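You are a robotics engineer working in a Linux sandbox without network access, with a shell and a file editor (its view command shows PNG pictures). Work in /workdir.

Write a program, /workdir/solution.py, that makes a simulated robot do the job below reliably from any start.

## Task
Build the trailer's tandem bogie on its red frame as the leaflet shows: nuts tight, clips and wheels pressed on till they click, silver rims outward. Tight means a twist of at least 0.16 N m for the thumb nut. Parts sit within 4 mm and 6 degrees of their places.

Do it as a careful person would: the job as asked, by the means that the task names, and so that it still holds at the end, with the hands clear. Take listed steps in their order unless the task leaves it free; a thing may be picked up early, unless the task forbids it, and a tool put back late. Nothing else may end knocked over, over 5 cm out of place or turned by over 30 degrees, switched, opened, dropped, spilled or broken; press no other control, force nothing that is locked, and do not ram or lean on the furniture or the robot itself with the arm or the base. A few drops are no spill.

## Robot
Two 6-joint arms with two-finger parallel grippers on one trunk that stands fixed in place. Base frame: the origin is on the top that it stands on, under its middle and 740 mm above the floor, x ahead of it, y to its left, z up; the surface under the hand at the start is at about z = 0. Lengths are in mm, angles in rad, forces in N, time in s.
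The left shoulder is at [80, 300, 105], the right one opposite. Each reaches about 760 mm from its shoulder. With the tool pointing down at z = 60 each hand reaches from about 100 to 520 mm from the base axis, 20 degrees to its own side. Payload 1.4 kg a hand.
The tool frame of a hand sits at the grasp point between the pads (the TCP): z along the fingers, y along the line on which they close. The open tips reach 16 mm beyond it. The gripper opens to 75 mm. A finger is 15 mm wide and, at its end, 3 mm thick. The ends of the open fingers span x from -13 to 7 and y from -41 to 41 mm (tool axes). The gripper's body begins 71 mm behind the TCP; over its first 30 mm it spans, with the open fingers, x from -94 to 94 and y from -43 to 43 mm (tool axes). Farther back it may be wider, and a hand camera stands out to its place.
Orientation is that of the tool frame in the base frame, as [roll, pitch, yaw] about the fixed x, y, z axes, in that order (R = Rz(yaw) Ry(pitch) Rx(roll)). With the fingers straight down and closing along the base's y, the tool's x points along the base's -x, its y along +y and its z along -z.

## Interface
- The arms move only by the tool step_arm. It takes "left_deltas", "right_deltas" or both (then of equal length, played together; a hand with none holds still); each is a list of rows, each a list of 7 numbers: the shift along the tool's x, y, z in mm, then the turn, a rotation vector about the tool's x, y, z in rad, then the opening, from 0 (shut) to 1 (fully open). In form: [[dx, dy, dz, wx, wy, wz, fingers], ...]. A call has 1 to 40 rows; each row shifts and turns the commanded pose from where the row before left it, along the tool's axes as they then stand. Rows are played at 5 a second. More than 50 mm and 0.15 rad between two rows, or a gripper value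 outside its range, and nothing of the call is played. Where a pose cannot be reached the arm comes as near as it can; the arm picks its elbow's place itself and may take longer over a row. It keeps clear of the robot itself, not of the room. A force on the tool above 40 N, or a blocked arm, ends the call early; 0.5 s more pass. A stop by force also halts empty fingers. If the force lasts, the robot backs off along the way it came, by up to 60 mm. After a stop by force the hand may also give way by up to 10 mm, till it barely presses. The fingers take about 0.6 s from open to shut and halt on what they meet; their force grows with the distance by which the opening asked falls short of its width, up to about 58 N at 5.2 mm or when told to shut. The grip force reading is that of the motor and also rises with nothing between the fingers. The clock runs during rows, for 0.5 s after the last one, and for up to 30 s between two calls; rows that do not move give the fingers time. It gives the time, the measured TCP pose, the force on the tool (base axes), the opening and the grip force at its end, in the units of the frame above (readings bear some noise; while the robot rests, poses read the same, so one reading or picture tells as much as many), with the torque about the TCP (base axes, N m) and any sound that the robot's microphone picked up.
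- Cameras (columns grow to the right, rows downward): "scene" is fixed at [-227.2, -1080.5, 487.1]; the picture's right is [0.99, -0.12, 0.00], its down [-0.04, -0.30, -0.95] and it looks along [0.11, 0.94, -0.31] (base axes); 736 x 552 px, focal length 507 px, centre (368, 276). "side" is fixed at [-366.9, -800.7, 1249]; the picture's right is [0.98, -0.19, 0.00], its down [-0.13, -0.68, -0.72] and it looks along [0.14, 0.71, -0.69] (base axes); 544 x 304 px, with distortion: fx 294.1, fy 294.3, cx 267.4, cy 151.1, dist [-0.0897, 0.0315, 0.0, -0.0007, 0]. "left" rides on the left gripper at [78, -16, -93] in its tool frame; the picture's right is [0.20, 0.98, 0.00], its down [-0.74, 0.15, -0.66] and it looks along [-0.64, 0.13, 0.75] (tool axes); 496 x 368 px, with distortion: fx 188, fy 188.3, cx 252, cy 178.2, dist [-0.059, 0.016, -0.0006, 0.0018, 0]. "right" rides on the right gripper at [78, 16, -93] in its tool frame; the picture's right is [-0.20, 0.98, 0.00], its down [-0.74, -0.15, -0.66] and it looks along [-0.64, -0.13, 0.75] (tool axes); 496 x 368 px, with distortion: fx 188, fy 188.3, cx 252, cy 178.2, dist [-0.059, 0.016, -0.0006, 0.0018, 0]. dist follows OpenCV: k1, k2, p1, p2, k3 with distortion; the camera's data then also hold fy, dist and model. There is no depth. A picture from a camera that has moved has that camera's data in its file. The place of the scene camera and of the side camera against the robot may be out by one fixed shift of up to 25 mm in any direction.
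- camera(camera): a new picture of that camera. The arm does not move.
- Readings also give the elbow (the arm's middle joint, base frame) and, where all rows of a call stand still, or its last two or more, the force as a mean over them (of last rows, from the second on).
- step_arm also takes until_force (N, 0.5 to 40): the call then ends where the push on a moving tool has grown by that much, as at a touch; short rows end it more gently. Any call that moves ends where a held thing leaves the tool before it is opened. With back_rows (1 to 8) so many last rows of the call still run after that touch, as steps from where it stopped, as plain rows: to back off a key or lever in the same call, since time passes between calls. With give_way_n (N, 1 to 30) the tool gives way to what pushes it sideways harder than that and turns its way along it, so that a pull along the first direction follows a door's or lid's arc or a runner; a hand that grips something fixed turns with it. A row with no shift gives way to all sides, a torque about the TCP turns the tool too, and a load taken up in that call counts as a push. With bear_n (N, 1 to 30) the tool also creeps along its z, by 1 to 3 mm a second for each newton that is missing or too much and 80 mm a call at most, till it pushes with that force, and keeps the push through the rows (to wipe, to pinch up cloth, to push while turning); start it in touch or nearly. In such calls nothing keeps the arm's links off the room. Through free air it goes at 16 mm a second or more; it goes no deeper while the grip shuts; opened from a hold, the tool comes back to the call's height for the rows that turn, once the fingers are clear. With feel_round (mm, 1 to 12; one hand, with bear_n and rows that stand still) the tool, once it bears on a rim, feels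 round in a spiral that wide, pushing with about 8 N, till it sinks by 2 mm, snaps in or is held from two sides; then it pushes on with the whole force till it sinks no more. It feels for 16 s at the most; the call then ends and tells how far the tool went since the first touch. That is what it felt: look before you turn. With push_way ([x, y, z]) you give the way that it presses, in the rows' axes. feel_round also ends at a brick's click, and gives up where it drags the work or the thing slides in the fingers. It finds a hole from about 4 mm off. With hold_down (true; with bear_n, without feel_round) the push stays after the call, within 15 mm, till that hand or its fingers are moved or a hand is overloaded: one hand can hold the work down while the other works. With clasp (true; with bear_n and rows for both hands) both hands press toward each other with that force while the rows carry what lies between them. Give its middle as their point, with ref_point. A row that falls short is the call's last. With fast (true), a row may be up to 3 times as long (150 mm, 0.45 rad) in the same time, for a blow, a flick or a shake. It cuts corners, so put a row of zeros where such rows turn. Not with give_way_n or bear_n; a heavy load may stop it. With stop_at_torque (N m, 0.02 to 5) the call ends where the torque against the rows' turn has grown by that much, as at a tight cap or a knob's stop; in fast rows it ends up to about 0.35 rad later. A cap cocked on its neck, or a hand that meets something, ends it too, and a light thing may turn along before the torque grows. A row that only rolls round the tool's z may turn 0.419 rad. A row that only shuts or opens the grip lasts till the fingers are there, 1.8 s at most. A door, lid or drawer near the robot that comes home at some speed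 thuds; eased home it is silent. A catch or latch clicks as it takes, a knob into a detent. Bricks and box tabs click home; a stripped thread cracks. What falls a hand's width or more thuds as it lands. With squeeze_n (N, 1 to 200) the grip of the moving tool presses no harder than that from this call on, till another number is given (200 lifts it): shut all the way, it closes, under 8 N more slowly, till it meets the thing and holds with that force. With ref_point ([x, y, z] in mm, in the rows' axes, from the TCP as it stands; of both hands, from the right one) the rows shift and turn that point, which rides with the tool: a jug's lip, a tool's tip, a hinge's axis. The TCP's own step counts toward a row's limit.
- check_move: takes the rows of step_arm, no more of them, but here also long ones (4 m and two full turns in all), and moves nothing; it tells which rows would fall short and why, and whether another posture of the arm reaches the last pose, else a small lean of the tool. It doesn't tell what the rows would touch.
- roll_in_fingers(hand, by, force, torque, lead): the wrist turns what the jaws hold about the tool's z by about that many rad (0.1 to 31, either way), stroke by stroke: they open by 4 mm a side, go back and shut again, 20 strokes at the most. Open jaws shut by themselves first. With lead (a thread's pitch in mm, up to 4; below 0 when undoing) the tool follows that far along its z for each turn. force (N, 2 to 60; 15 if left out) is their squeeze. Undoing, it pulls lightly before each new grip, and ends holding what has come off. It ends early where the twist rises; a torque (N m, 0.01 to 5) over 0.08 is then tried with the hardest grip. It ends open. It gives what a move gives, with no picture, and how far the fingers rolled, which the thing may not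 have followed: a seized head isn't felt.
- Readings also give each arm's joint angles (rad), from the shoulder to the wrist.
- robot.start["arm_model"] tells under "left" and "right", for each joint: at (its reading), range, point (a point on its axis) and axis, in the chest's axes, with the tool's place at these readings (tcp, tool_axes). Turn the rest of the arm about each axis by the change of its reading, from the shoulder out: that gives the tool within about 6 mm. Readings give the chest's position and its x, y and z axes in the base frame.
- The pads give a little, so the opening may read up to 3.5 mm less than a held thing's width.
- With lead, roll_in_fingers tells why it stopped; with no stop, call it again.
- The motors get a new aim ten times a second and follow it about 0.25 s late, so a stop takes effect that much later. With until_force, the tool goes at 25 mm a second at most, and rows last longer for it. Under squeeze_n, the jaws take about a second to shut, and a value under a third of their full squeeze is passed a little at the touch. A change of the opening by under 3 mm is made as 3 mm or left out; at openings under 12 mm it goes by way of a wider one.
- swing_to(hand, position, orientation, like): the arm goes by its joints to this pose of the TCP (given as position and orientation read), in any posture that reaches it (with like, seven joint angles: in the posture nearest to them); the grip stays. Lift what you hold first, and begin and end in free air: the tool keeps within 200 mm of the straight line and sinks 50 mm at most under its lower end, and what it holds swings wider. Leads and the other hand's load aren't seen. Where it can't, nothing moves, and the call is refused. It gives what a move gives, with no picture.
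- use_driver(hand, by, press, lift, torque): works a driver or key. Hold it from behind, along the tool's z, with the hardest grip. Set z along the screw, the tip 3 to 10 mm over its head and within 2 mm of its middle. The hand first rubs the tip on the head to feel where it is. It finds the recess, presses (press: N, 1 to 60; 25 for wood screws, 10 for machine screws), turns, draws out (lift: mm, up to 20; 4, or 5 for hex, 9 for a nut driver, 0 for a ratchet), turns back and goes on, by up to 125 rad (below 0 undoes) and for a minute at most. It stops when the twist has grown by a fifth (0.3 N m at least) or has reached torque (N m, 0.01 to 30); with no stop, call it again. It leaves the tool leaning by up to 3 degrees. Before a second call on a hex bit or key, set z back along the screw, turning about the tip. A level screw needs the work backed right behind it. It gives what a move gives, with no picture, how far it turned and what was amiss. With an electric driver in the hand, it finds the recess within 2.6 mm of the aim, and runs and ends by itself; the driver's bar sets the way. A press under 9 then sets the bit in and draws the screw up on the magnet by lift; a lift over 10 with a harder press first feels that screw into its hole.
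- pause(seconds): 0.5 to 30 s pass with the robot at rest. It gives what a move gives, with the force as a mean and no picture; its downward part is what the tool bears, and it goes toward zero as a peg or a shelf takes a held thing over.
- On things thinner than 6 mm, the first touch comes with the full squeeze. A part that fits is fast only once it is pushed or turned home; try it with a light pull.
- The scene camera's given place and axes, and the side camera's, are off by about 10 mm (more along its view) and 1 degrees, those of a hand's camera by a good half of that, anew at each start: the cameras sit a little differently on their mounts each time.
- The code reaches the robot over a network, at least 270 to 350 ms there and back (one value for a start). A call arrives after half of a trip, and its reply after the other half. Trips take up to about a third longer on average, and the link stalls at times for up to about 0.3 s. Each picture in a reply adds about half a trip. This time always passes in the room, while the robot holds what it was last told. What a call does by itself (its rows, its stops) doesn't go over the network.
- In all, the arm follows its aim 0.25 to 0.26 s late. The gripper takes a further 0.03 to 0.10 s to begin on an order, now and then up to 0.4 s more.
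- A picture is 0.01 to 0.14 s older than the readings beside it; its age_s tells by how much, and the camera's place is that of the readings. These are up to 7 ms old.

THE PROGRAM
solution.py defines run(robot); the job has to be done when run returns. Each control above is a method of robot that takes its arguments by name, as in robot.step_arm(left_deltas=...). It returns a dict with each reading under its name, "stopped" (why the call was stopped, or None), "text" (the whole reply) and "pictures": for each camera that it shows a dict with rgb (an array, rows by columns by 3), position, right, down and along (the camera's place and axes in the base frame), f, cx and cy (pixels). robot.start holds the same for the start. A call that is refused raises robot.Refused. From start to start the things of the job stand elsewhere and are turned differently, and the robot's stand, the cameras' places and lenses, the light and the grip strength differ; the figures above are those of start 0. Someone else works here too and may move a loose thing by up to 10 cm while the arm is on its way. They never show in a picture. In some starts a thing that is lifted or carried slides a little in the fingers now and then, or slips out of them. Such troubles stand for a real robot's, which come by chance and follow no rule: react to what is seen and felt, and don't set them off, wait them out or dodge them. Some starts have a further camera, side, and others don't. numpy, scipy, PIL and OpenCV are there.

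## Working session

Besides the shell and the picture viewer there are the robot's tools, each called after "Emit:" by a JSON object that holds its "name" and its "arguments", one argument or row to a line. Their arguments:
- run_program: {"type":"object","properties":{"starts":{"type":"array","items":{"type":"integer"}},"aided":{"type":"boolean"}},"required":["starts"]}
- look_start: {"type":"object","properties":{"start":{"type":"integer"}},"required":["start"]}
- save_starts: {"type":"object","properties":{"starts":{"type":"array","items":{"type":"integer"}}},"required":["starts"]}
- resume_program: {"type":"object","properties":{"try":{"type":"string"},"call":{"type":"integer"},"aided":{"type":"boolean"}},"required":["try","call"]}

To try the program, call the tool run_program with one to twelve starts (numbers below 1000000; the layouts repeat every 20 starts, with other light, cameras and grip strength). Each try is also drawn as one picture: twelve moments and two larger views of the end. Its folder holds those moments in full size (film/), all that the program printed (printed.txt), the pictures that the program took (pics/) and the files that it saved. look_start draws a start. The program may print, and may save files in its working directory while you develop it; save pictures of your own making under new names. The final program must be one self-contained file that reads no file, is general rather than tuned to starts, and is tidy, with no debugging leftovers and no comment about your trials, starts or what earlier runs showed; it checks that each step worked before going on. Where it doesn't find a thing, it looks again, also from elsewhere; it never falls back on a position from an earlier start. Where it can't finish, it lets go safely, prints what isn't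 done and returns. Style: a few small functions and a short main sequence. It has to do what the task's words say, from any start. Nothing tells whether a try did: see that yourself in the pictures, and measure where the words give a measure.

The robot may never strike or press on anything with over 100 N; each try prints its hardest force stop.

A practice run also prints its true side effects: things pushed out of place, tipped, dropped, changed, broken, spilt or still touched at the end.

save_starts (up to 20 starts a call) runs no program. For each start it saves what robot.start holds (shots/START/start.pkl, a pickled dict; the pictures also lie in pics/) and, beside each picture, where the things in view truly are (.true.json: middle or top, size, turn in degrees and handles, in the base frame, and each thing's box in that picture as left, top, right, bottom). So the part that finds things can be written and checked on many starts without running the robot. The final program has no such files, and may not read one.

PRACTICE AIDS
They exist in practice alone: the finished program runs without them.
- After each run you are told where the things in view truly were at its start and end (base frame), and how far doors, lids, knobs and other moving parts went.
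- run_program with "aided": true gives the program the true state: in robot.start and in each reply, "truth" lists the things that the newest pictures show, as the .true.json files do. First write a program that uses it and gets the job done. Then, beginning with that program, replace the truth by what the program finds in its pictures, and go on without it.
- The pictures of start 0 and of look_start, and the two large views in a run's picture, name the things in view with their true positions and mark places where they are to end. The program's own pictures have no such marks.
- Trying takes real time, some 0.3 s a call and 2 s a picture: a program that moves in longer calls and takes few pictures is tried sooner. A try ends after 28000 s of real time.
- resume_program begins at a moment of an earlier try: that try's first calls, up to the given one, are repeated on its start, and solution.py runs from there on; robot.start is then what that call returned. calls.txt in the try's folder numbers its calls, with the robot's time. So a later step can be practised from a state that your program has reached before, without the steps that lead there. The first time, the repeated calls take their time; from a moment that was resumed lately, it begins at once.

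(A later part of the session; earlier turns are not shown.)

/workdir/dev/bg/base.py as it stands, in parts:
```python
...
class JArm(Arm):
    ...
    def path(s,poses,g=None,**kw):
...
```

Emit:
{"name": "run_program", "arguments": {
  "starts": [100,101,102,103,104,105,106,107,108,109],
  "aided": false
}}

```text
start 100: the program ran to its end; ended at 2327 s after 1343 calls; force stops 0; side effects: none; picture: runs/049_start100/film.png
truly, at the start (base frame, mm): bogie frame middle [296.0, -6.0, 35.0], turned -89.0 degrees; leaf spring middle [484.0, 436.0, 11.0], turned 146.0 degrees; clamp washer middle [536.0, 302.0, 4.0], turned 71.0 degrees; leaf spring middle [263.0, 142.0, 11.0], turned 58.0 degrees; clamp washer middle [412.0, 546.0, 4.0], turned 48.0 degrees; axle middle [236.0, -311.0, 16.0], turned -2.0 degrees; axle middle [444.0, -175.0, 23.0], turned -95.0 degrees; thumb nut middle [477.0, 40.0, 6.0], turned -29.0 degrees; thumb nut middle [482.0, -54.0, 6.0], turned 23.0 degrees; trailer wheel middle [243.0, 324.0, 50.0], turned -96.0 degrees; trailer wheel middle [259.0, -117.0, 50.0], turned -105.0 degrees; trailer wheel middle [237.0, 267.0, 50.0], turned -96.0 degrees; trailer wheel middle [244.0, -173.0, 50.0], turned -105.0 degrees; axle clip middle [316.0, 315.0, 7.0], turned -34.0 degrees; axle clip middle [598.0, 330.0, 7.0], turned 138.0 degrees; axle clip middle [281.0, 453.0, 7.0], turned -55.0 degrees
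truly, at the end (base frame, mm): bogie frame middle [303.0, 32.0, 35.0], turned -100.0 degrees; leaf spring middle [310.0, 66.0, 51.0], turned 80.0 degrees; clamp washer middle [298.0, -1.0, 56.0], turned 2.0 degrees; leaf spring middle [298.0, -2.0, 51.0], turned 80.0 degrees; axle middle [252.0, 43.0, 57.0], turned 80.0 degrees; axle middle [355.0, 25.0, 57.0], turned -100.0 degrees; thumb nut middle [309.0, 66.0, 65.0], turned -56.0 degrees; thumb nut middle [297.0, -1.0, 65.0], turned -72.0 degrees; trailer wheel middle [367.0, 96.0, 57.0], turned -10.0 degrees; trailer wheel middle [342.0, -46.0, 57.0], turned 170.0 degrees; trailer wheel middle [265.0, 114.0, 57.0], turned -10.0 degrees; trailer wheel middle [240.0, -28.0, 57.0], turned -10.0 degrees; axle clip middle [361.0, 57.0, 60.0], turned 78.0 degrees; axle clip middle [246.0, 7.0, 60.0], turned 78.0 degrees; axle clip middle [349.0, -11.0, 60.0], turned -100.0 degrees; model toolbox middle [235.0, -438.0, 16.0], turned -90.0 degrees
Step 24 didn't work: the clip isn't fast
Step 32 didn't work: the fingers met something
The bogie is built.

start 101: the program ran to its end; ended at 2192 s after 1179 calls; force stops 0; side effects: none; picture: runs/049_start101/film.png
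truly, at the start (base frame, mm): bogie frame middle [370.0, -70.0, 35.0], turned -90.0 degrees; leaf spring middle [473.0, 390.0, 15.0], turned 124.0 degrees; clamp washer middle [176.0, -69.0, 4.0], turned 35.0 degrees; leaf spring middle [553.0, 197.0, 14.0], turned 96.0 degrees; clamp washer middle [620.0, 272.0, 4.0], turned 4.0 degrees; axle middle [395.0, -352.0, 23.0], turned -103.0 degrees; axle middle [445.0, -212.0, 16.0], turned 12.0 degrees; thumb nut middle [510.0, 277.0, 6.0], turned 27.0 degrees; thumb nut middle [400.0, 233.0, 6.0], turned -106.0 degrees; trailer wheel middle [307.0, 204.0, 50.0], turned -77.0 degrees; trailer wheel middle [301.0, -313.0, 50.0], turned -113.0 degrees; trailer wheel middle [319.0, 147.0, 50.0], turned -77.0 degrees; trailer wheel middle [279.0, -366.0, 50.0], turned -113.0 degrees; axle clip middle [202.0, -22.0, 7.0], turned -111.0 degrees; axle clip middle [333.0, 33.0, 7.0], turned -97.0 degrees; axle clip middle [208.0, 111.0, 7.0], turned 175.0 degrees
truly, at the end (base frame, mm): bogie frame middle [370.0, -70.0, 35.0], turned -90.0 degrees; leaf spring middle [370.0, -36.0, 51.0], turned 90.0 degrees; clamp washer middle [371.0, -104.0, 56.0], turned -47.0 degrees; leaf spring middle [370.0, -104.0, 51.0], turned 90.0 degrees; clamp washer middle [369.0, -36.0, 56.0], turned -22.0 degrees; axle middle [318.0, -72.0, 57.0], turned -90.0 degrees; axle middle [422.0, -72.0, 57.0], turned 90.0 degrees; thumb nut middle [370.0, -36.0, 65.0], turned 5.0 degrees; thumb nut middle [370.0, -104.0, 65.0], turned -112.0 degrees; trailer wheel middle [317.0, 0.0, 57.0], turned -180.0 degrees; trailer wheel middle [318.0, -144.0, 57.0], turned 1.0 degrees; trailer wheel middle [422.0, 0.0, 57.0], turned -180.0 degrees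; trailer wheel middle [422.0, -144.0, 57.0], turned 0.0 degrees; axle clip middle [318.0, -104.0, 60.0], turned -91.0 degrees; axle clip middle [422.0, -104.0, 60.0], turned -90.0 degrees; axle clip middle [318.0, -36.0, 60.0], turned 90.0 degrees
The bogie is built.

start 102: the program ran to its end; ended at 3738 s after 1975 calls; force stops 4, the hardest at 46 N; side effects: none; picture: runs/049_start102/film.png
truly, at the start (base frame, mm): bogie frame middle [191.0, -101.0, 35.0], turned 16.0 degrees; leaf spring middle [228.0, 308.0, 11.0], turned -19.0 degrees; clamp washer middle [318.0, 317.0, 4.0], turned 103.0 degrees; leaf spring middle [548.0, 223.0, 11.0], turned 125.0 degrees; clamp washer middle [358.0, 182.0, 4.0], turned -116.0 degrees; axle middle [362.0, -305.0, 23.0], turned -100.0 degrees; axle middle [357.0, -108.0, 16.0], turned 78.0 degrees; thumb nut middle [420.0, -134.0, 6.0], turned 89.0 degrees; thumb nut middle [286.0, 69.0, 6.0], turned 108.0 degrees; trailer wheel middle [173.0, 142.0, 50.0], turned -64.0 degrees; trailer wheel middle [238.0, -292.0, 50.0], turned -115.0 degrees; trailer wheel middle [198.0, 90.0, 50.0], turned -64.0 degrees; trailer wheel middle [214.0, -345.0, 50.0], turned -115.0 degrees; axle clip middle [420.0, 19.0, 7.0], turned -99.0 degrees; axle clip middle [465.0, 264.0, 7.0], turned -171.0 degrees; axle clip middle [489.0, 396.0, 7.0], turned -61.0 degrees
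truly, at the end (base frame, mm): bogie frame middle [193.0, -100.0, 35.0], turned 15.0 degrees; leaf spring middle [226.0, -92.0, 51.0], turned -165.0 degrees; leaf spring middle [160.0, -109.0, 51.0], turned 15.0 degrees; axle middle [209.0, -151.0, 57.0], turned 15.0 degrees; axle middle [178.0, -51.0, 57.0], turned 15.0 degrees; thumb nut middle [226.0, -91.0, 65.0], turned -61.0 degrees; thumb nut middle [160.0, -109.0, 65.0], turned 109.0 degrees; trailer wheel middle [247.0, -32.0, 57.0], turned 105.0 degrees; trailer wheel middle [139.0, -169.0, 57.0], turned 105.0 degrees; trailer wheel middle [108.0, -70.0, 57.0], turned 105.0 degrees; trailer wheel middle [278.0, -132.0, 57.0], turned 106.0 degrees; axle clip middle [147.0, -59.0, 60.0], turned -165.0 degrees; axle clip middle [212.0, -42.0, 60.0], turned 13.0 degrees; model fire extinguisher middle [240.0, -485.0, 22.0], turned -90.0 degrees; blue plug middle [140.0, 572.0, 6.0], turned -90.0 degrees; model toolbox middle [235.0, -538.0, 16.0], turned -90.0 degrees
didn't work: the wheel isn't where it was
Step 39 didn't work: the wheel isn't where it was
Step 40 didn't work: the wheel isn't where it was
Step 41 didn't work: the wheel isn't where it was
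Step 43 didn't work: no room to stand the wheel up
Step 44 didn't work: no room to stand the wheel up
Step 45 didn't work: no room to stand the wheel up
Step 46 didn't work: no room to stand the wheel up
Step 47 didn't work: no room to stand the wheel up
Step 48 didn't work: no room to stand the wheel up
Step 51 didn't work: the grip on the wheel is wrong
Step 52 didn't work: the grip on the wheel is wrong
Step 53 didn't work: the grip on the wheel is wrong
Step 54 didn't work: the grip on the wheel is wrong
Step 55 didn't work: the grip on the wheel is wrong
Step 56 didn't work: the grip on the wheel is wrong
Step 57 didn't work: the grip on the wheel is wrong
Step 58 didn't work: the grip on the wheel is wrong
Step 59 didn't work: the grip on the wheel is wrong
Step 60 didn't work: stopped in row 1 (right hand): the force on the tool passed its limit at 42 N (the readings are from after the stop); the commanded pose is now the measured one
Step 61 didn't work: the hand is held up
Step 62 didn't work: stopped in row 1 (right hand): the force on the tool passed its limit at 40 N (the readings are from after the stop); the commanded pose is now the measured one
Step 64 didn't work: stopped in row 1 (right hand): the force on the tool passed its limit at 46 N (the readings are from after the stop); the commanded pose is now the measured one
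Step 65 didn't work: the fingers met something
Step 66 didn't work: the fingers met something
Step 67 didn't work: the fingers met something
Step 68 didn't work: the fingers met something
Step 69 didn't work: the fingers met something
Step 70 didn't work: the wheel isn't where it was
Step 72 didn't work: no room to stand the wheel up
Step 73 didn't work: no room to stand the wheel up
Step 74 didn't work: no room to stand the wheel up
Step 75 didn't work: no room to stand the wheel up
Step 76 didn't work: no room to stand the wheel up
Step 77 didn't work: no room to stand the wheel up
Step 78 didn't work: the wheel isn't where it was
Step 79 didn't work: the grip on the wheel is wrong
Step 80 didn't work: the grip on the wheel is wrong
Step 81 didn't work: stopped in row 1 (right hand): the force on the tool passed its limit at 40 N (the readings are from after the stop); the commanded pose is now the measured one
The bogie is built.

start 103: the program ran to its end; ended at 2311 s after 1190 calls; force stops 0; side effects: none; picture: runs/049_start103/film.png
truly, at the start (base frame, mm): bogie frame middle [362.0, -78.0, 35.0], turned -87.0 degrees; leaf spring middle [528.0, 354.0, 11.0], turned 107.0 degrees; clamp washer middle [474.0, 18.0, 4.0], turned -28.0 degrees; leaf spring middle [392.0, 384.0, 11.0], turned 127.0 degrees; clamp washer middle [523.0, -15.0, 4.0], turned 42.0 degrees; axle middle [553.0, -423.0, 16.0], turned 46.0 degrees; axle middle [370.0, -215.0, 16.0], turned 3.0 degrees; trailer wheel middle [366.0, 183.0, 50.0], turned -95.0 degrees; trailer wheel middle [230.0, -287.0, 50.0], turned -79.0 degrees; trailer wheel middle [361.0, 125.0, 50.0], turned -95.0 degrees; trailer wheel middle [240.0, -344.0, 50.0], turned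 -79.0 degrees; axle clip middle [271.0, 30.0, 7.0], turned -120.0 degrees; axle clip middle [424.0, 18.0, 7.0], turned -177.0 degrees; axle clip middle [559.0, 281.0, 7.0], turned -99.0 degrees; spring rest middle [411.0, 312.0, 12.0], turned -98.0 degrees; axle rest middle [475.0, -295.0, 13.0], turned -90.0 degrees
truly, at the end (base frame, mm): bogie frame middle [362.0, -78.0, 35.0], turned -87.0 degrees; leaf spring middle [360.0, -44.0, 51.0], turned 93.0 degrees; leaf spring middle [363.0, -112.0, 51.0], turned 93.0 degrees; axle middle [413.0, -77.0, 57.0], turned -87.0 degrees; axle middle [309.0, -83.0, 57.0], turned 93.0 degrees; thumb nut middle [360.0, -44.0, 65.0], turned -87.0 degrees; trailer wheel middle [409.0, -5.0, 57.0], turned 3.0 degrees; trailer wheel middle [313.0, -155.0, 57.0], turned 4.0 degrees; trailer wheel middle [306.0, -11.0, 57.0], turned -178.0 degrees; trailer wheel middle [417.0, -149.0, 57.0], turned -177.0 degrees; axle clip middle [412.0, -41.0, 60.0], turned -87.0 degrees; axle clip middle [311.0, -115.0, 60.0], turned 92.0 degrees; axle clip middle [415.0, -110.0, 60.0], turned -87.0 degrees; model fire extinguisher middle [290.0, -485.0, 22.0], turned -90.0 degrees; wheel cradle middle [235.0, -316.0, 11.0], turned -79.0 degrees; model toolbox middle [285.0, -538.0, 16.0], turned -90.0 degrees
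Step 20 didn't work: the clip isn't fast
The bogie is built.

start 104: the program ran to its end; ended at 2294 s after 1216 calls; force stops 0; side effects: none; picture: runs/049_start104/film.png
truly, at the start (base frame, mm): bogie frame middle [309.0, -134.0, 35.0], turned 117.0 degrees; leaf spring middle [483.0, 320.0, 11.0], turned -140.0 degrees; clamp washer middle [321.0, 66.0, 4.0], turned 52.0 degrees; leaf spring middle [537.0, 173.0, 11.0], turned -176.0 degrees; clamp washer middle [337.0, 452.0, 4.0], turned 106.0 degrees; axle middle [214.0, -403.0, 16.0], turned 147.0 degrees; axle middle [497.0, -299.0, 23.0], turned -90.0 degrees; thumb nut middle [310.0, 381.0, 6.0], turned 35.0 degrees; thumb nut middle [391.0, 99.0, 6.0], turned 164.0 degrees; trailer wheel middle [239.0, 214.0, 50.0], turned -91.0 degrees; trailer wheel middle [350.0, -277.0, 50.0], turned -91.0 degrees; trailer wheel middle [239.0, 156.0, 50.0], turned -91.0 degrees; trailer wheel middle [349.0, -335.0, 50.0], turned -91.0 degrees; axle clip middle [524.0, 3.0, 7.0], turned 153.0 degrees; axle clip middle [320.0, 316.0, 7.0], turned -53.0 degrees; spring rest middle [394.0, 294.0, 12.0], turned -109.0 degrees
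truly, at the end (base frame, mm): bogie frame middle [308.0, -126.0, 35.0], turned 117.0 degrees; leaf spring middle [323.0, -156.0, 51.0], turned 117.0 degrees; clamp washer middle [323.0, -156.0, 56.0], turned 33.0 degrees; leaf spring middle [293.0, -95.0, 51.0], turned -64.0 degrees; clamp washer middle [293.0, -96.0, 56.0], turned 152.0 degrees; axle middle [353.0, -101.0, 57.0], turned 117.0 degrees; axle middle [261.0, -147.0, 57.0], turned -63.0 degrees; thumb nut middle [292.0, -95.0, 65.0], turned -71.0 degrees; thumb nut middle [323.0, -156.0, 65.0], turned -12.0 degrees; trailer wheel middle [228.0, -83.0, 57.0], turned 27.0 degrees; trailer wheel middle [294.0, -211.0, 57.0], turned 26.0 degrees; trailer wheel middle [321.0, -36.0, 57.0], turned -153.0 degrees; trailer wheel middle [386.0, -165.0, 57.0], turned 26.0 degrees; axle clip middle [246.0, -118.0, 60.0], turned -64.0 degrees; axle clip middle [370.0, -132.0, 60.0], turned 118.0 degrees; axle clip middle [339.0, -72.0, 60.0], turned -64.0 degrees
Step 6 didn't work: the leaf spring isn't where it was
Step 36 didn't work: the frame may have moved
Step 37 didn't work: the hand is held up
Step 39 didn't work: the fingers met something
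The bogie is built.

start 105: the program ran to its end; ended at 2333 s after 1298 calls; force stops 0; side effects: none; picture: runs/049_start105/film.png
truly, at the start (base frame, mm): bogie frame middle [401.0, 66.0, 35.0], turned -82.0 degrees; leaf spring middle [404.0, 571.0, 11.0], turned -178.0 degrees; leaf spring middle [253.0, 555.0, 7.0], turned 174.0 degrees; clamp washer middle [519.0, 197.0, 4.0], turned -149.0 degrees; axle middle [508.0, -227.0, 16.0], turned -174.0 degrees; axle middle [308.0, -56.0, 16.0], turned 170.0 degrees; thumb nut middle [425.0, 180.0, 6.0], turned 129.0 degrees; thumb nut middle [141.0, 218.0, 6.0], turned 106.0 degrees; trailer wheel middle [318.0, 289.0, 50.0], turned -95.0 degrees; trailer wheel middle [278.0, -145.0, 50.0], turned -121.0 degrees; trailer wheel middle [313.0, 231.0, 50.0], turned -95.0 degrees; trailer wheel middle [249.0, -195.0, 50.0], turned -121.0 degrees; axle clip middle [367.0, 422.0, 7.0], turned -153.0 degrees; axle clip middle [406.0, 257.0, 7.0], turned 47.0 degrees; axle clip middle [186.0, 80.0, 7.0], turned -25.0 degrees; peg board middle [480.0, 295.0, 8.0], turned -90.0 degrees
truly, at the end (base frame, mm): bogie frame middle [401.0, 66.0, 35.0], turned -82.0 degrees; leaf spring middle [397.0, 100.0, 51.0], turned 98.0 degrees; clamp washer middle [406.0, 32.0, 56.0], turned -164.0 degrees; leaf spring middle [406.0, 33.0, 51.0], turned 97.0 degrees; clamp washer middle [396.0, 100.0, 56.0], turned -179.0 degrees; axle middle [349.0, 61.0, 57.0], turned -82.0 degrees; axle middle [453.0, 75.0, 57.0], turned 98.0 degrees; thumb nut middle [396.0, 100.0, 65.0], turned 157.0 degrees; thumb nut middle [406.0, 33.0, 65.0], turned 10.0 degrees; trailer wheel middle [443.0, 146.0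, 57.0], turned 8.0 degrees; trailer wheel middle [360.0, -10.0, 57.0], turned 8.0 degrees; trailer wheel middle [339.0, 132.0, 57.0], turned 8.0 degrees; trailer wheel middle [462.0, 3.0, 57.0], turned 8.0 degrees; axle clip middle [448.0, 107.0, 60.0], turned 98.0 degrees; axle clip middle [345.0, 92.0, 60.0], turned -82.0 degrees; axle clip middle [355.0, 26.0, 60.0], turned -81.0 degrees
Step 26 didn't work: the fingers met something
Step 27 didn't work: the fingers met something
Step 28 didn't work: the fingers met something
Step 29 didn't work: the fingers met something
Step 30 didn't work: the fingers met something
Step 31 didn't work: the fingers met something
The bogie is built.

start 106: the program ran to its end; ended at 13722 s after 8375 calls; force stops 0; side effects: none; picture: runs/049_start106/film.png
truly, at the start (base frame, mm): bogie frame middle [241.0, -81.0, 35.0], turned 119.0 degrees; leaf spring middle [639.0, 328.0, 15.0], turned 83.0 degrees; clamp washer middle [441.0, 5.0, 4.0], turned -55.0 degrees; leaf spring middle [463.0, 96.0, 20.0], turned -48.0 degrees; clamp washer middle [602.0, 224.0, 4.0], turned 79.0 degrees; axle middle [435.0, -324.0, 23.0], turned -101.0 degrees; axle middle [482.0, -333.0, 23.0], turned -101.0 degrees; thumb nut middle [403.0, 323.0, 6.0], turned 139.0 degrees; trailer wheel middle [280.0, 207.0, 50.0], turned -64.0 degrees; trailer wheel middle [264.0, -287.0, 50.0], turned -91.0 degrees; trailer wheel middle [305.0, 155.0, 50.0], turned -64.0 degrees; trailer wheel middle [263.0, -345.0, 50.0], turned -91.0 degrees; axle clip middle [348.0, 393.0, 7.0], turned -159.0 degrees; axle clip middle [396.0, 69.0, 7.0], turned 102.0 degrees; axle clip middle [370.0, -243.0, 7.0], turned -114.0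 degrees; axle clip middle [495.0, -160.0, 7.0], turned -59.0 degrees
truly, at the end (base frame, mm): bogie frame middle [329.0, 103.0, 46.0], turned 156.0 degrees; leaf spring middle [361.0, 87.0, 60.0], turned 156.0 degrees; clamp washer middle [361.0, 87.0, 65.0], turned 122.0 degrees; leaf spring middle [299.0, 116.0, 64.0], turned -24.0 degrees; clamp washer middle [178.0, -18.0, 4.0], turned -27.0 degrees; axle middle [435.0, -324.0, 23.0], turned -101.0 degrees; axle middle [482.0, -333.0, 23.0], turned -101.0 degrees; thumb nut middle [403.0, 323.0, 6.0], turned 139.0 degrees; thumb nut middle [278.0, 83.0, 6.0], turned -48.0 degrees; trailer wheel middle [332.0, 280.0, 50.0], turned -160.0 degrees; trailer wheel middle [264.0, -287.0, 50.0], turned -91.0 degrees; trailer wheel middle [221.0, 218.0, 13.0], turned 79.0 degrees; trailer wheel middle [263.0, -345.0, 50.0], turned -91.0 degrees; axle clip middle [348.0, 393.0, 7.0], turned -159.0 degrees; axle clip middle [370.0, -243.0, 7.0], turned -114.0 degrees; model fire extinguisher middle [290.0, -485.0, 22.0], turned -90.0 degrees
 washer isn't where it was
Step 58 didn't work: the fingers met something
Step 59 didn't work: the fingers met something
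Step 60 didn't work: the washer isn't where it was
Step 61 didn't work: the washer isn't where it was
Step 62 didn't work: the washer isn't where it was
Step 63 didn't work: the washer isn't where it was
Step 64 didn't work: the washer isn't where it was
Step 65 didn't work: the washer isn't where it was
Step 66 didn't work: no washer is to be seen
Step 67 didn't work: the frame may have moved
Step 68 didn't work: the washer doesn't go on
Step 70 didn't work: the frame may have moved
Step 71 didn't work: the washer doesn't go on
Step 73 didn't work: the frame may have moved
Step 74 didn't work: the hand is held up
Step 75 didn't work: the frame may have moved
Step 76 didn't work: the washer doesn't go on
Step 78 didn't work: the frame may have moved
Step 79 didn't work: the washer doesn't go on
Step 81 didn't work: the frame may have moved
Step 82 didn't work: the washer doesn't go on
Step 84 didn't work: the frame may have moved
Step 85 didn't work: the washer doesn't go on
Step 87 didn't work: the frame may have moved
Step 88 didn't work: the washer doesn't go on
Step 90 didn't work: the washer doesn't go on
Step 92 didn't work: the frame may have moved
Step 93 didn't work: the washer doesn't go on
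Step 95 didn't work: the frame may have moved
Step 96 didn't work: the washer doesn't go on
Step 98 didn't work: the frame may have moved
Step 99 didn't work: the washer doesn't go on
Step 101 didn't work: the frame may have moved
Step 103 didn't work: the frame may have moved
Step 104 didn't work: the washer doesn't go on
Step 106 didn't work: the frame may have moved
Step 107 didn't work: the washer doesn't go on
Step 109 didn't work: the frame may have moved
Step 110 didn't work: the hand is held up
Step 111 didn't work: the frame may have moved
Step 112 didn't work: the hand is held up
Step 113 didn't work: the frame may have moved
Step 114 didn't work: the hand is held up
Step 115 didn't work: the frame may have moved
Step 117 didn't work: the frame may have moved
Step 118 didn't work: the washer doesn't go on
Step 120 didn't work: the frame may have moved
Step 121 didn't work: the washer doesn't go on
Step 123 didn't work: the washer doesn't go on
Step 125 didn't work: a pose is out of reach
Step 127 didn't work: the washer doesn't go on
Step 129 didn't work: the washer doesn't go on
Not done: washers, thumb nuts, axles, clips, wheels

start 107: the program ran to its end; ended at 2193 s after 1174 calls; force stops 0; side effects: none; picture: runs/049_start107/film.png
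truly, at the start (base frame, mm): bogie frame middle [277.0, -17.0, 35.0], turned -93.0 degrees; leaf spring middle [377.0, 275.0, 26.0], turned 22.0 degrees; leaf spring middle [376.0, 441.0, 11.0], turned -105.0 degrees; clamp washer middle [581.0, 263.0, 4.0], turned 19.0 degrees; axle middle [384.0, -119.0, 16.0], turned 179.0 degrees; axle middle [271.0, -308.0, 16.0], turned -146.0 degrees; thumb nut middle [462.0, 54.0, 6.0], turned -147.0 degrees; thumb nut middle [247.0, 110.0, 6.0], turned -179.0 degrees; trailer wheel middle [262.0, 249.0, 50.0], turned -82.0 degrees; trailer wheel middle [163.0, -136.0, 50.0], turned -104.0 degrees; trailer wheel middle [270.0, 192.0, 50.0], turned -82.0 degrees; trailer wheel middle [149.0, -192.0, 50.0], turned -104.0 degrees; axle clip middle [530.0, 306.0, 7.0], turned -157.0 degrees; axle clip middle [485.0, 154.0, 7.0], turned 147.0 degrees; axle clip middle [454.0, 353.0, 7.0], turned -52.0 degrees; axle clip middle [280.0, -134.0, 7.0], turned -20.0 degrees
truly, at the end (base frame, mm): bogie frame middle [290.0, -17.0, 35.0], turned -92.0 degrees; leaf spring middle [289.0, -50.0, 51.0], turned 87.0 degrees; clamp washer middle [292.0, 17.0, 56.0], turned -106.0 degrees; leaf spring middle [291.0, 17.0, 51.0], turned -92.0 degrees; clamp washer middle [289.0, -50.0, 56.0], turned 48.0 degrees; axle middle [238.0, -12.0, 57.0], turned -92.0 degrees; axle middle [342.0, -20.0, 57.0], turned -92.0 degrees; thumb nut middle [289.0, -51.0, 65.0], turned 157.0 degrees; thumb nut middle [292.0, 17.0, 65.0], turned 15.0 degrees; trailer wheel middle [345.0, 52.0, 57.0], turned 178.0 degrees; trailer wheel middle [338.0, -92.0, 57.0], turned 177.0 degrees; trailer wheel middle [240.0, 60.0, 57.0], turned -1.0 degrees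; trailer wheel middle [235.0, -84.0, 57.0], turned -2.0 degrees; axle clip middle [341.0, -53.0, 60.0], turned -92.0 degrees; axle clip middle [237.0, -48.0, 60.0], turned 88.0 degrees; model toolbox middle [235.0, -488.0, 16.0], turned -90.0 degrees
Step 25 didn't work: the fingers met something
The bogie is built.

start 108: the program ran to its end; ended at 2525 s after 1320 calls; force stops 0; side effects: none; picture: runs/049_start108/film.png
truly, at the start (base frame, mm): bogie frame middle [453.0, -30.0, 35.0], turned -4.0 degrees; leaf spring middle [434.0, 440.0, 11.0], turned 113.0 degrees; leaf spring middle [325.0, 386.0, 11.0], turned -169.0 degrees; axle middle [142.0, -73.0, 16.0], turned 158.0 degrees; axle middle [405.0, -302.0, 23.0], turned -99.0 degrees; thumb nut middle [620.0, 244.0, 6.0], turned -79.0 degrees; thumb nut middle [501.0, 237.0, 16.0], turned -126.0 degrees; trailer wheel middle [321.0, 226.0, 50.0], turned -91.0 degrees; trailer wheel middle [217.0, -251.0, 50.0], turned -57.0 degrees; trailer wheel middle [321.0, 168.0, 50.0], turned -91.0 degrees; trailer wheel middle [248.0, -299.0, 50.0], turned -57.0 degrees; axle clip middle [296.0, 33.0, 7.0], turned -16.0 degrees; axle clip middle [401.0, 226.0, 7.0], turned 93.0 degrees; axle clip middle [421.0, -201.0, 7.0], turned 146.0 degrees; axle clip middle [450.0, 228.0, 17.0], turned 127.0 degrees; axle rest middle [381.0, -298.0, 13.0], turned -99.0 degrees
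truly, at the end (base frame, mm): bogie frame middle [417.0, -31.0, 35.0], turned -5.0 degrees; leaf spring middle [451.0, -33.0, 51.0], turned -5.0 degrees; clamp washer middle [451.0, -33.0, 56.0], turned -161.0 degrees; leaf spring middle [384.0, -29.0, 51.0], turned 175.0 degrees; axle middle [424.0, 21.0, 57.0], turned -4.0 degrees; axle middle [415.0, -83.0, 57.0], turned -4.0 degrees; thumb nut middle [451.0, -33.0, 65.0], turned -116.0 degrees; thumb nut middle [384.0, -28.0, 65.0], turned -161.0 degrees; trailer wheel middle [352.0, 26.0, 57.0], turned 86.0 degrees; trailer wheel middle [343.0, -78.0, 57.0], turned 86.0 degrees; trailer wheel middle [496.0, 15.0, 57.0], turned 86.0 degrees; trailer wheel middle [486.0, -89.0, 57.0], turned 86.0 degrees; axle clip middle [455.0, 18.0, 60.0], turned -3.0 degrees; axle clip middle [447.0, -85.0, 60.0], turned -5.0 degrees; axle clip middle [379.0, -80.0, 60.0], turned 175.0 degrees; axle clip middle [388.0, 23.0, 60.0], turned 176.0 degrees
Step 7 didn't work: the washer has moved
Step 8 didn't work: the washer isn't where it was
The bogie is built.

start 109: the program ran to its end; ended at 2152 s after 1148 calls; force stops 0; side effects: none; picture: runs/049_start109/film.png
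truly, at the start (base frame, mm): bogie frame middle [254.0, -120.0, 35.0], turned 80.0 degrees; leaf spring middle [287.0, 301.0, 11.0], turned -105.0 degrees; clamp washer middle [530.0, -97.0, 4.0], turned 117.0 degrees; leaf spring middle [546.0, 118.0, 7.0], turned 170.0 degrees; clamp washer middle [406.0, 183.0, 4.0], turned 145.0 degrees; axle middle [432.0, -283.0, 23.0], turned -69.0 degrees; axle middle [477.0, -266.0, 23.0], turned -69.0 degrees; thumb nut middle [565.0, 229.0, 6.0], turned -138.0 degrees; trailer wheel middle [284.0, 194.0, 50.0], turned -107.0 degrees; trailer wheel middle [294.0, -292.0, 50.0], turned -87.0 degrees; trailer wheel middle [268.0, 139.0, 50.0], turned -107.0 degrees; trailer wheel middle [297.0, -350.0, 50.0], turned -87.0 degrees; axle clip middle [468.0, 213.0, 17.0], turned 47.0 degrees; axle clip middle [359.0, 54.0, 7.0], turned 114.0 degrees; axle clip middle [408.0, 224.0, 7.0], turned 154.0 degrees; axle clip middle [511.0, -17.0, 7.0], turned -96.0 degrees
truly, at the end (base frame, mm): bogie frame middle [254.0, -120.0, 35.0], turned 80.0 degrees; leaf spring middle [260.0, -87.0, 51.0], turned -100.0 degrees; leaf spring middle [248.0, -154.0, 51.0], turned 80.0 degrees; clamp washer middle [261.0, -88.0, 56.0], turned 108.0 degrees; axle middle [305.0, -131.0, 57.0], turned 80.0 degrees; axle middle [202.0, -113.0, 57.0], turned -100.0 degrees; thumb nut middle [249.0, -154.0, 65.0], turned -57.0 degrees; thumb nut middle [260.0, -87.0, 65.0], turned 98.0 degrees; trailer wheel middle [318.0, -60.0, 57.0], turned 170.0 degrees; trailer wheel middle [190.0, -184.0, 57.0], turned -7.0 degrees; trailer wheel middle [215.0, -42.0, 57.0], turned -10.0 degrees; trailer wheel middle [292.0, -202.0, 57.0], turned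 166.0 degrees; axle clip middle [312.0, -96.0, 60.0], turned -98.0 degrees; axle clip middle [300.0, -163.0, 60.0], turned -99.0 degrees; model fire extinguisher middle [290.0, -485.0, 22.0], turned -90.0 degrees; model toolbox middle [285.0, -538.0, 16.0], turned -90.0 degrees
Step 30 didn't work: the fingers met something
The bogie is built.
```

```bash
cd /workdir/runs; head -60 049_start106/printed.txt | cut -c1-140; ls 049_start106; head -3 049_start106/calls.txt | cut -c1-300; ls 049_start106/pics | wc -l; ls 049_start106/pics | head -8
```

```text
Step 5 didn't work: stopped in row 1 (left hand): the held thing left the tool; the commanded pose is now the measured one
Step 12 didn't work: the washer isn't where it was
Step 13 didn't work: the washer isn't where it was
Step 14 didn't work: the washer isn't where it was
Step 15 didn't work: the washer isn't where it was
Step 16 didn't work: the washer isn't where it was
Step 17 didn't work: the washer isn't where it was
Step 18 didn't work: the fingers met something
Step 19 didn't work: the grip on the washer is wrong
Step 20 didn't work: the washer has moved
Step 21 didn't work: the fingers met something
Step 22 didn't work: the washer isn't where it was
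Step 23 didn't work: the washer isn't where it was
Step 24 didn't work: the washer isn't where it was
Step 25 didn't work: the grip on the washer is wrong
Step 26 didn't work: the hand is held up
Step 27 didn't work: the hand is held up
Step 28 didn't work: the hand is held up
Step 29 didn't work: the hand is held up
Step 30 didn't work: the hand is held up
Step 31 didn't work: the hand is held up
Step 32 didn't work: the hand is held up
Step 33 didn't work: the hand is held up
Step 34 didn't work: the hand is held up
Step 35 didn't work: stopped in row 9 (left hand): the held thing left the tool; the commanded pose is now the measured one
Step 36 didn't work: the washer has moved
Step 37 didn't work: the washer isn't where it was
Step 38 didn't work: the washer isn't where it was
Step 39 didn't work: the washer isn't where it was
Step 40 didn't work: the washer isn't where it was
Step 41 didn't work: the washer isn't where it was
Step 42 didn't work: the fingers met something
Step 43 didn't work: the fingers met something
Step 44 didn't work: the washer isn't where it was
Step 45 didn't work: the washer isn't where it was
Step 46 didn't work: the washer isn't where it was
Step 47 didn't work: the washer isn't where it was
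Step 48 didn't work: the washer isn't where it was
Step 49 didn't work: the washer isn't where it was
Step 50 didn't work: the washer isn't where it was
Step 51 didn't work: the washer isn't where it was
Step 52 didn't work: the washer isn't where it was
Step 53 didn't work: the washer isn't where it was
Step 54 didn't work: the washer isn't where it was
Step 55 didn't work: the washer isn't where it was
Step 56 didn't work: the washer isn't where it was
Step 57 didn't work: the washer isn't where it was
Step 58 didn't work: the fingers met something
Step 59 didn't work: the fingers met something
Step 60 didn't work: the washer isn't where it was
Step 61 didn't work: the washer isn't where it was
Step 62 didn't work: the washer isn't where it was
Step 63 didn't work: the washer isn't where it was
Step 64 didn't work: the washer isn't where it was
Step 65 didn't work: the washer isn't where it was
Step 66 didn't work: no washer is to be seen
Step 67 didn't work: the frame may have moved
Step 68 didn't work: the washer doesn't go on
Step 70 didn't work: the frame may have moved
Step 71 didn't work: the washer doesn't go on
calls.txt
film
film.png
pics
printed.txt
solution.py
1 4.7 s step_arm
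2 6.0 s pause
3 7.0 s swing_to
2386
000_left.json
000_left.png
000_right.json
000_right.png
000_scene.json
000_scene.png
000_side.json
000_side.png
```

View /workdir/runs/049_start106/film.png

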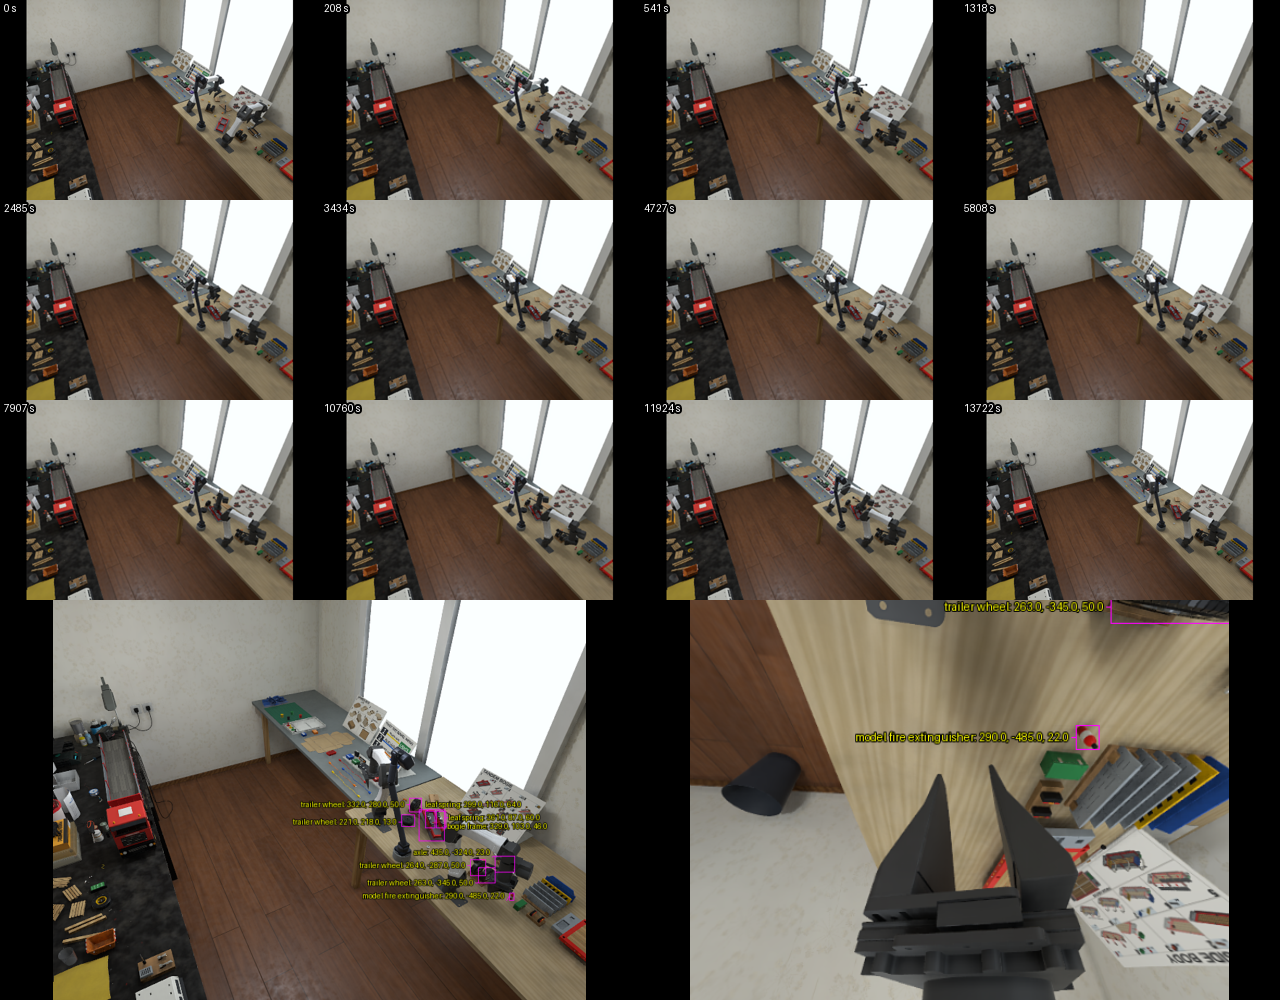

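```bash
cd /workdir/runs/049_start106; ls pics | sed -n 9,14p; cat pics/$(ls pics | sed -n 9p) | cut -c1-600; echo; grep -n camera calls.txt | awk '{print $1,$2}' | sed 's/^[0-9]*://' | head -200 | tr '\n' ';' | cut -c1-2500; grep -v "step_arm$\|camera$\|pause$\|swing_to$" calls.txt | head
```

```text
006_left.json
006_left.png
009_left.json
009_left.png
011_left.json
011_left.png
{"position": [132.8, 273.1, 247.2], "right": [0.3182, 0.9433, -0.0949], "down": [0.6169, -0.13, 0.7762], "along": [0.7199, -0.3055, -0.6232], "f": 188.0, "cx": 252.0, "cy": 178.2, "fy": 188.3, "dist": [-0.059, 0.016, -0.0006, 0.0018, 0], "model": "radial", "age_s": 0.027}

5 9.5;7 13.2;9 15.9;11 19.9;13 22.0;15 27.1;17 29.8;19 32.5;21 35.0;23 37.9;25 40.2;30 52.7;32 56.5;34 59.2;36 63.3;38 65.5;40 70.6;42 73.3;44 76.0;46 78.5;48 81.4;50 83.7;55 128.5;57 134.0;61 143.3;76 162.5;96 184.5;98 193.2;100 197.1;105 208.2;121 229.0;123 232.9;125 239.4;127 244.1;129 258.2;131 263.5;137 275.9;145 290.2;156 307.4;158 313.7;162 326.5;173 346.2;190 376.7;192 382.2;194 390.1;205 405.0;226 427.9;228 431.9;230 437.6;232 441.7;234 450.6;247 471.2;268 493.9;273 510.7;276 517.8;278 523.5;282 532.7;284 536.8;286 541.7;288 544.2;290 554.8;292 561.3;295 569.2;298 581.0;300 585.7;303 593.3;305 606.8;308 612.5;311 620.4;314 633.9;316 638.4;319 643.2;322 648.5;324 656.6;326 660.7;329 668.0;332 677.0;334 681.1;336 686.4;338 691.9;340 705.0;343 712.5;345 720.4;349 730.6;351 735.1;353 738.8;355 743.5;357 746.4;359 752.7;361 756.2;363 759.8;365 763.1;367 767.0;369 769.8;374 782.2;376 787.1;378 790.8;380 795.5;382 798.8;385 806.1;387 809.6;389 814.1;392 819.2;394 823.0;396 826.1;398 860.2;400 867.0;403 873.3;409 889.7;411 894.0;413 897.7;415 902.2;417 905.0;419 911.1;421 914.6;423 917.8;425 921.5;427 925.1;429 928.0;434 940.4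;436 944.7;438 948.4;440 953.1;442 955.9;444 961.9;446 965.2;448 969.4;451 974.3;453 978.0;455 980.9;460 1019.0;462 1025.5;464 1029.8;467 1037.7;469 1041.9;471 1045.5;473 1050.2;475 1053.1;477 1059.2;479 1062.7;481 1066.3;483 1069.6;485 1073.5;487 1076.3;492 1088.6;494 1092.9;496 1096.5;498 1101.2;500 1104.7;503 1111.8;505 1115.5;507 1119.8;510 1124.9;512 1128.8;514 1131.7;516 1167.6;518 1173.7;521 1179.4;526 1194.9;539 1219.0;542 1226.2;545 1235.1;549 1252.0;567 1284.1;570 1291.6;573 1297.5;580 1318.7;584 1331.8;587 1339.3;590 1344.7;597 1361.5;605 1379.3;607 1385.6;610 1392.8;613 1408.8;615 1414.5;617 1418.4;620 1431.3;622 1436.8;624 1443.2;626 1449.4;628 1460.6;631 1470.4;634 1477.7;641 1495.1;643 1499.6;645 1503.3;647 1508.0;649 1510.9;651 1517.0;653 1520.5;655 1524.0;657 1527.6;659 1531.3;661 1534.2;666 1546.6;668 1551.5;670 1555.2;672 1560.1;674 1563.6;
```

```bash
cd /workdir/dev; cat > sheet.py <<'EOF'
import sys,glob,re,cv2,numpy as np,os
run=sys.argv[1]; a,b=int(sys.argv[2]),int(sys.argv[3]); step=int(sys.argv[4]) if len(sys.argv)>4 else 1
cols=int(os.environ.get('C',5)); sc=float(os.environ.get('S',.62))
fs=sorted((int(os.path.basename(f).split('_')[0]),f) for f in glob.glob(f'/workdir/runs/{run}/pics/*.png'))
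fs=[(k,f) for k,f in fs if a<=k<=b][::step][:40]
ims=[]
for k,f in fs:
    im=cv2.resize(cv2.imread(f),(int(496*sc),int(368*sc)),interpolation=cv2.INTER_AREA)
    cv2.putText(im,os.path.basename(f)[:-4],(3,14),0,.5,(0,255,255),2); ims.append(im)
while len(ims)%cols: ims.append(ims[0]*0)
cv2.imwrite('/workdir/dev/v.png',np.vstack([np.hstack(ims[i:i+cols]) for i in range(0,len(ims),cols)]))
print(len(fs))
EOF
python sheet.py 049_start106 190 310
```

```text
13
```

View /workdir/dev/v.png

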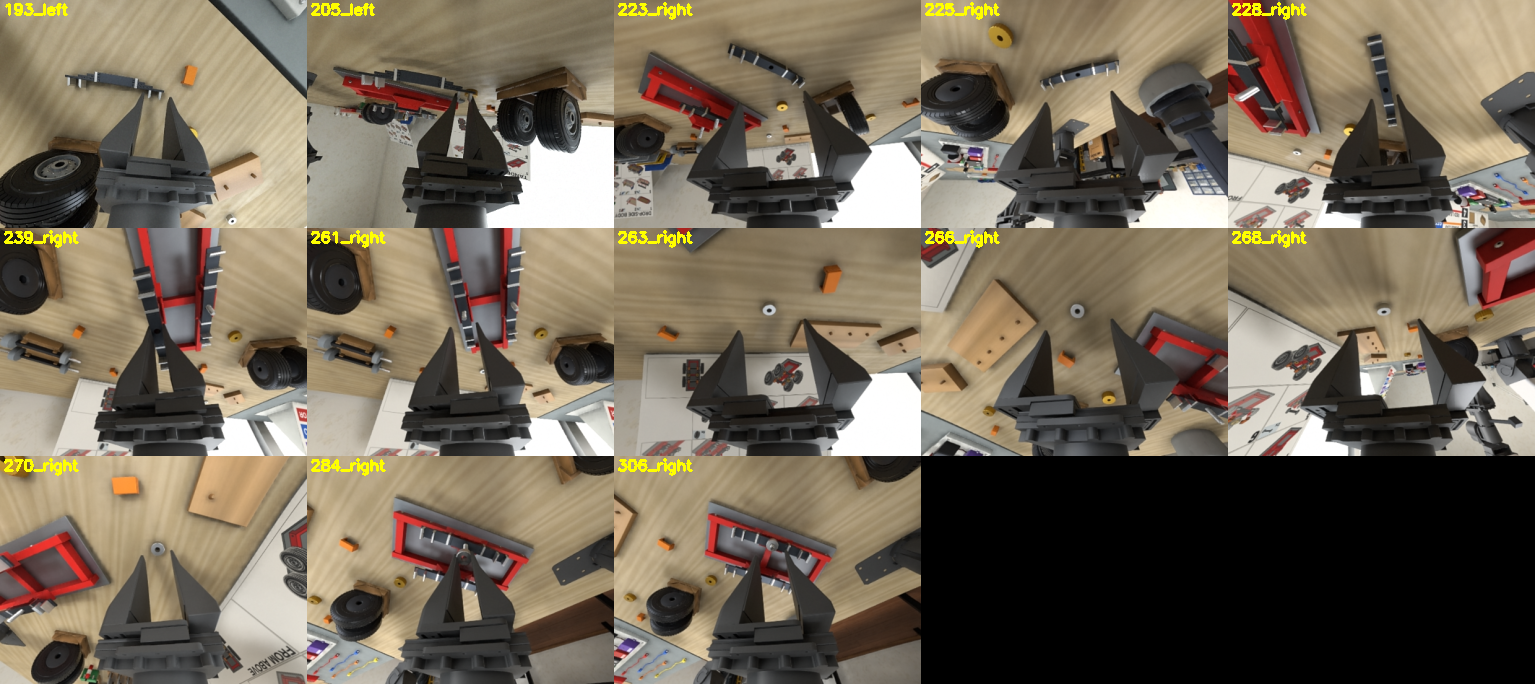

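```bash
cd /workdir/dev; python sheet.py 049_start106 307 400
```

```text
34
```

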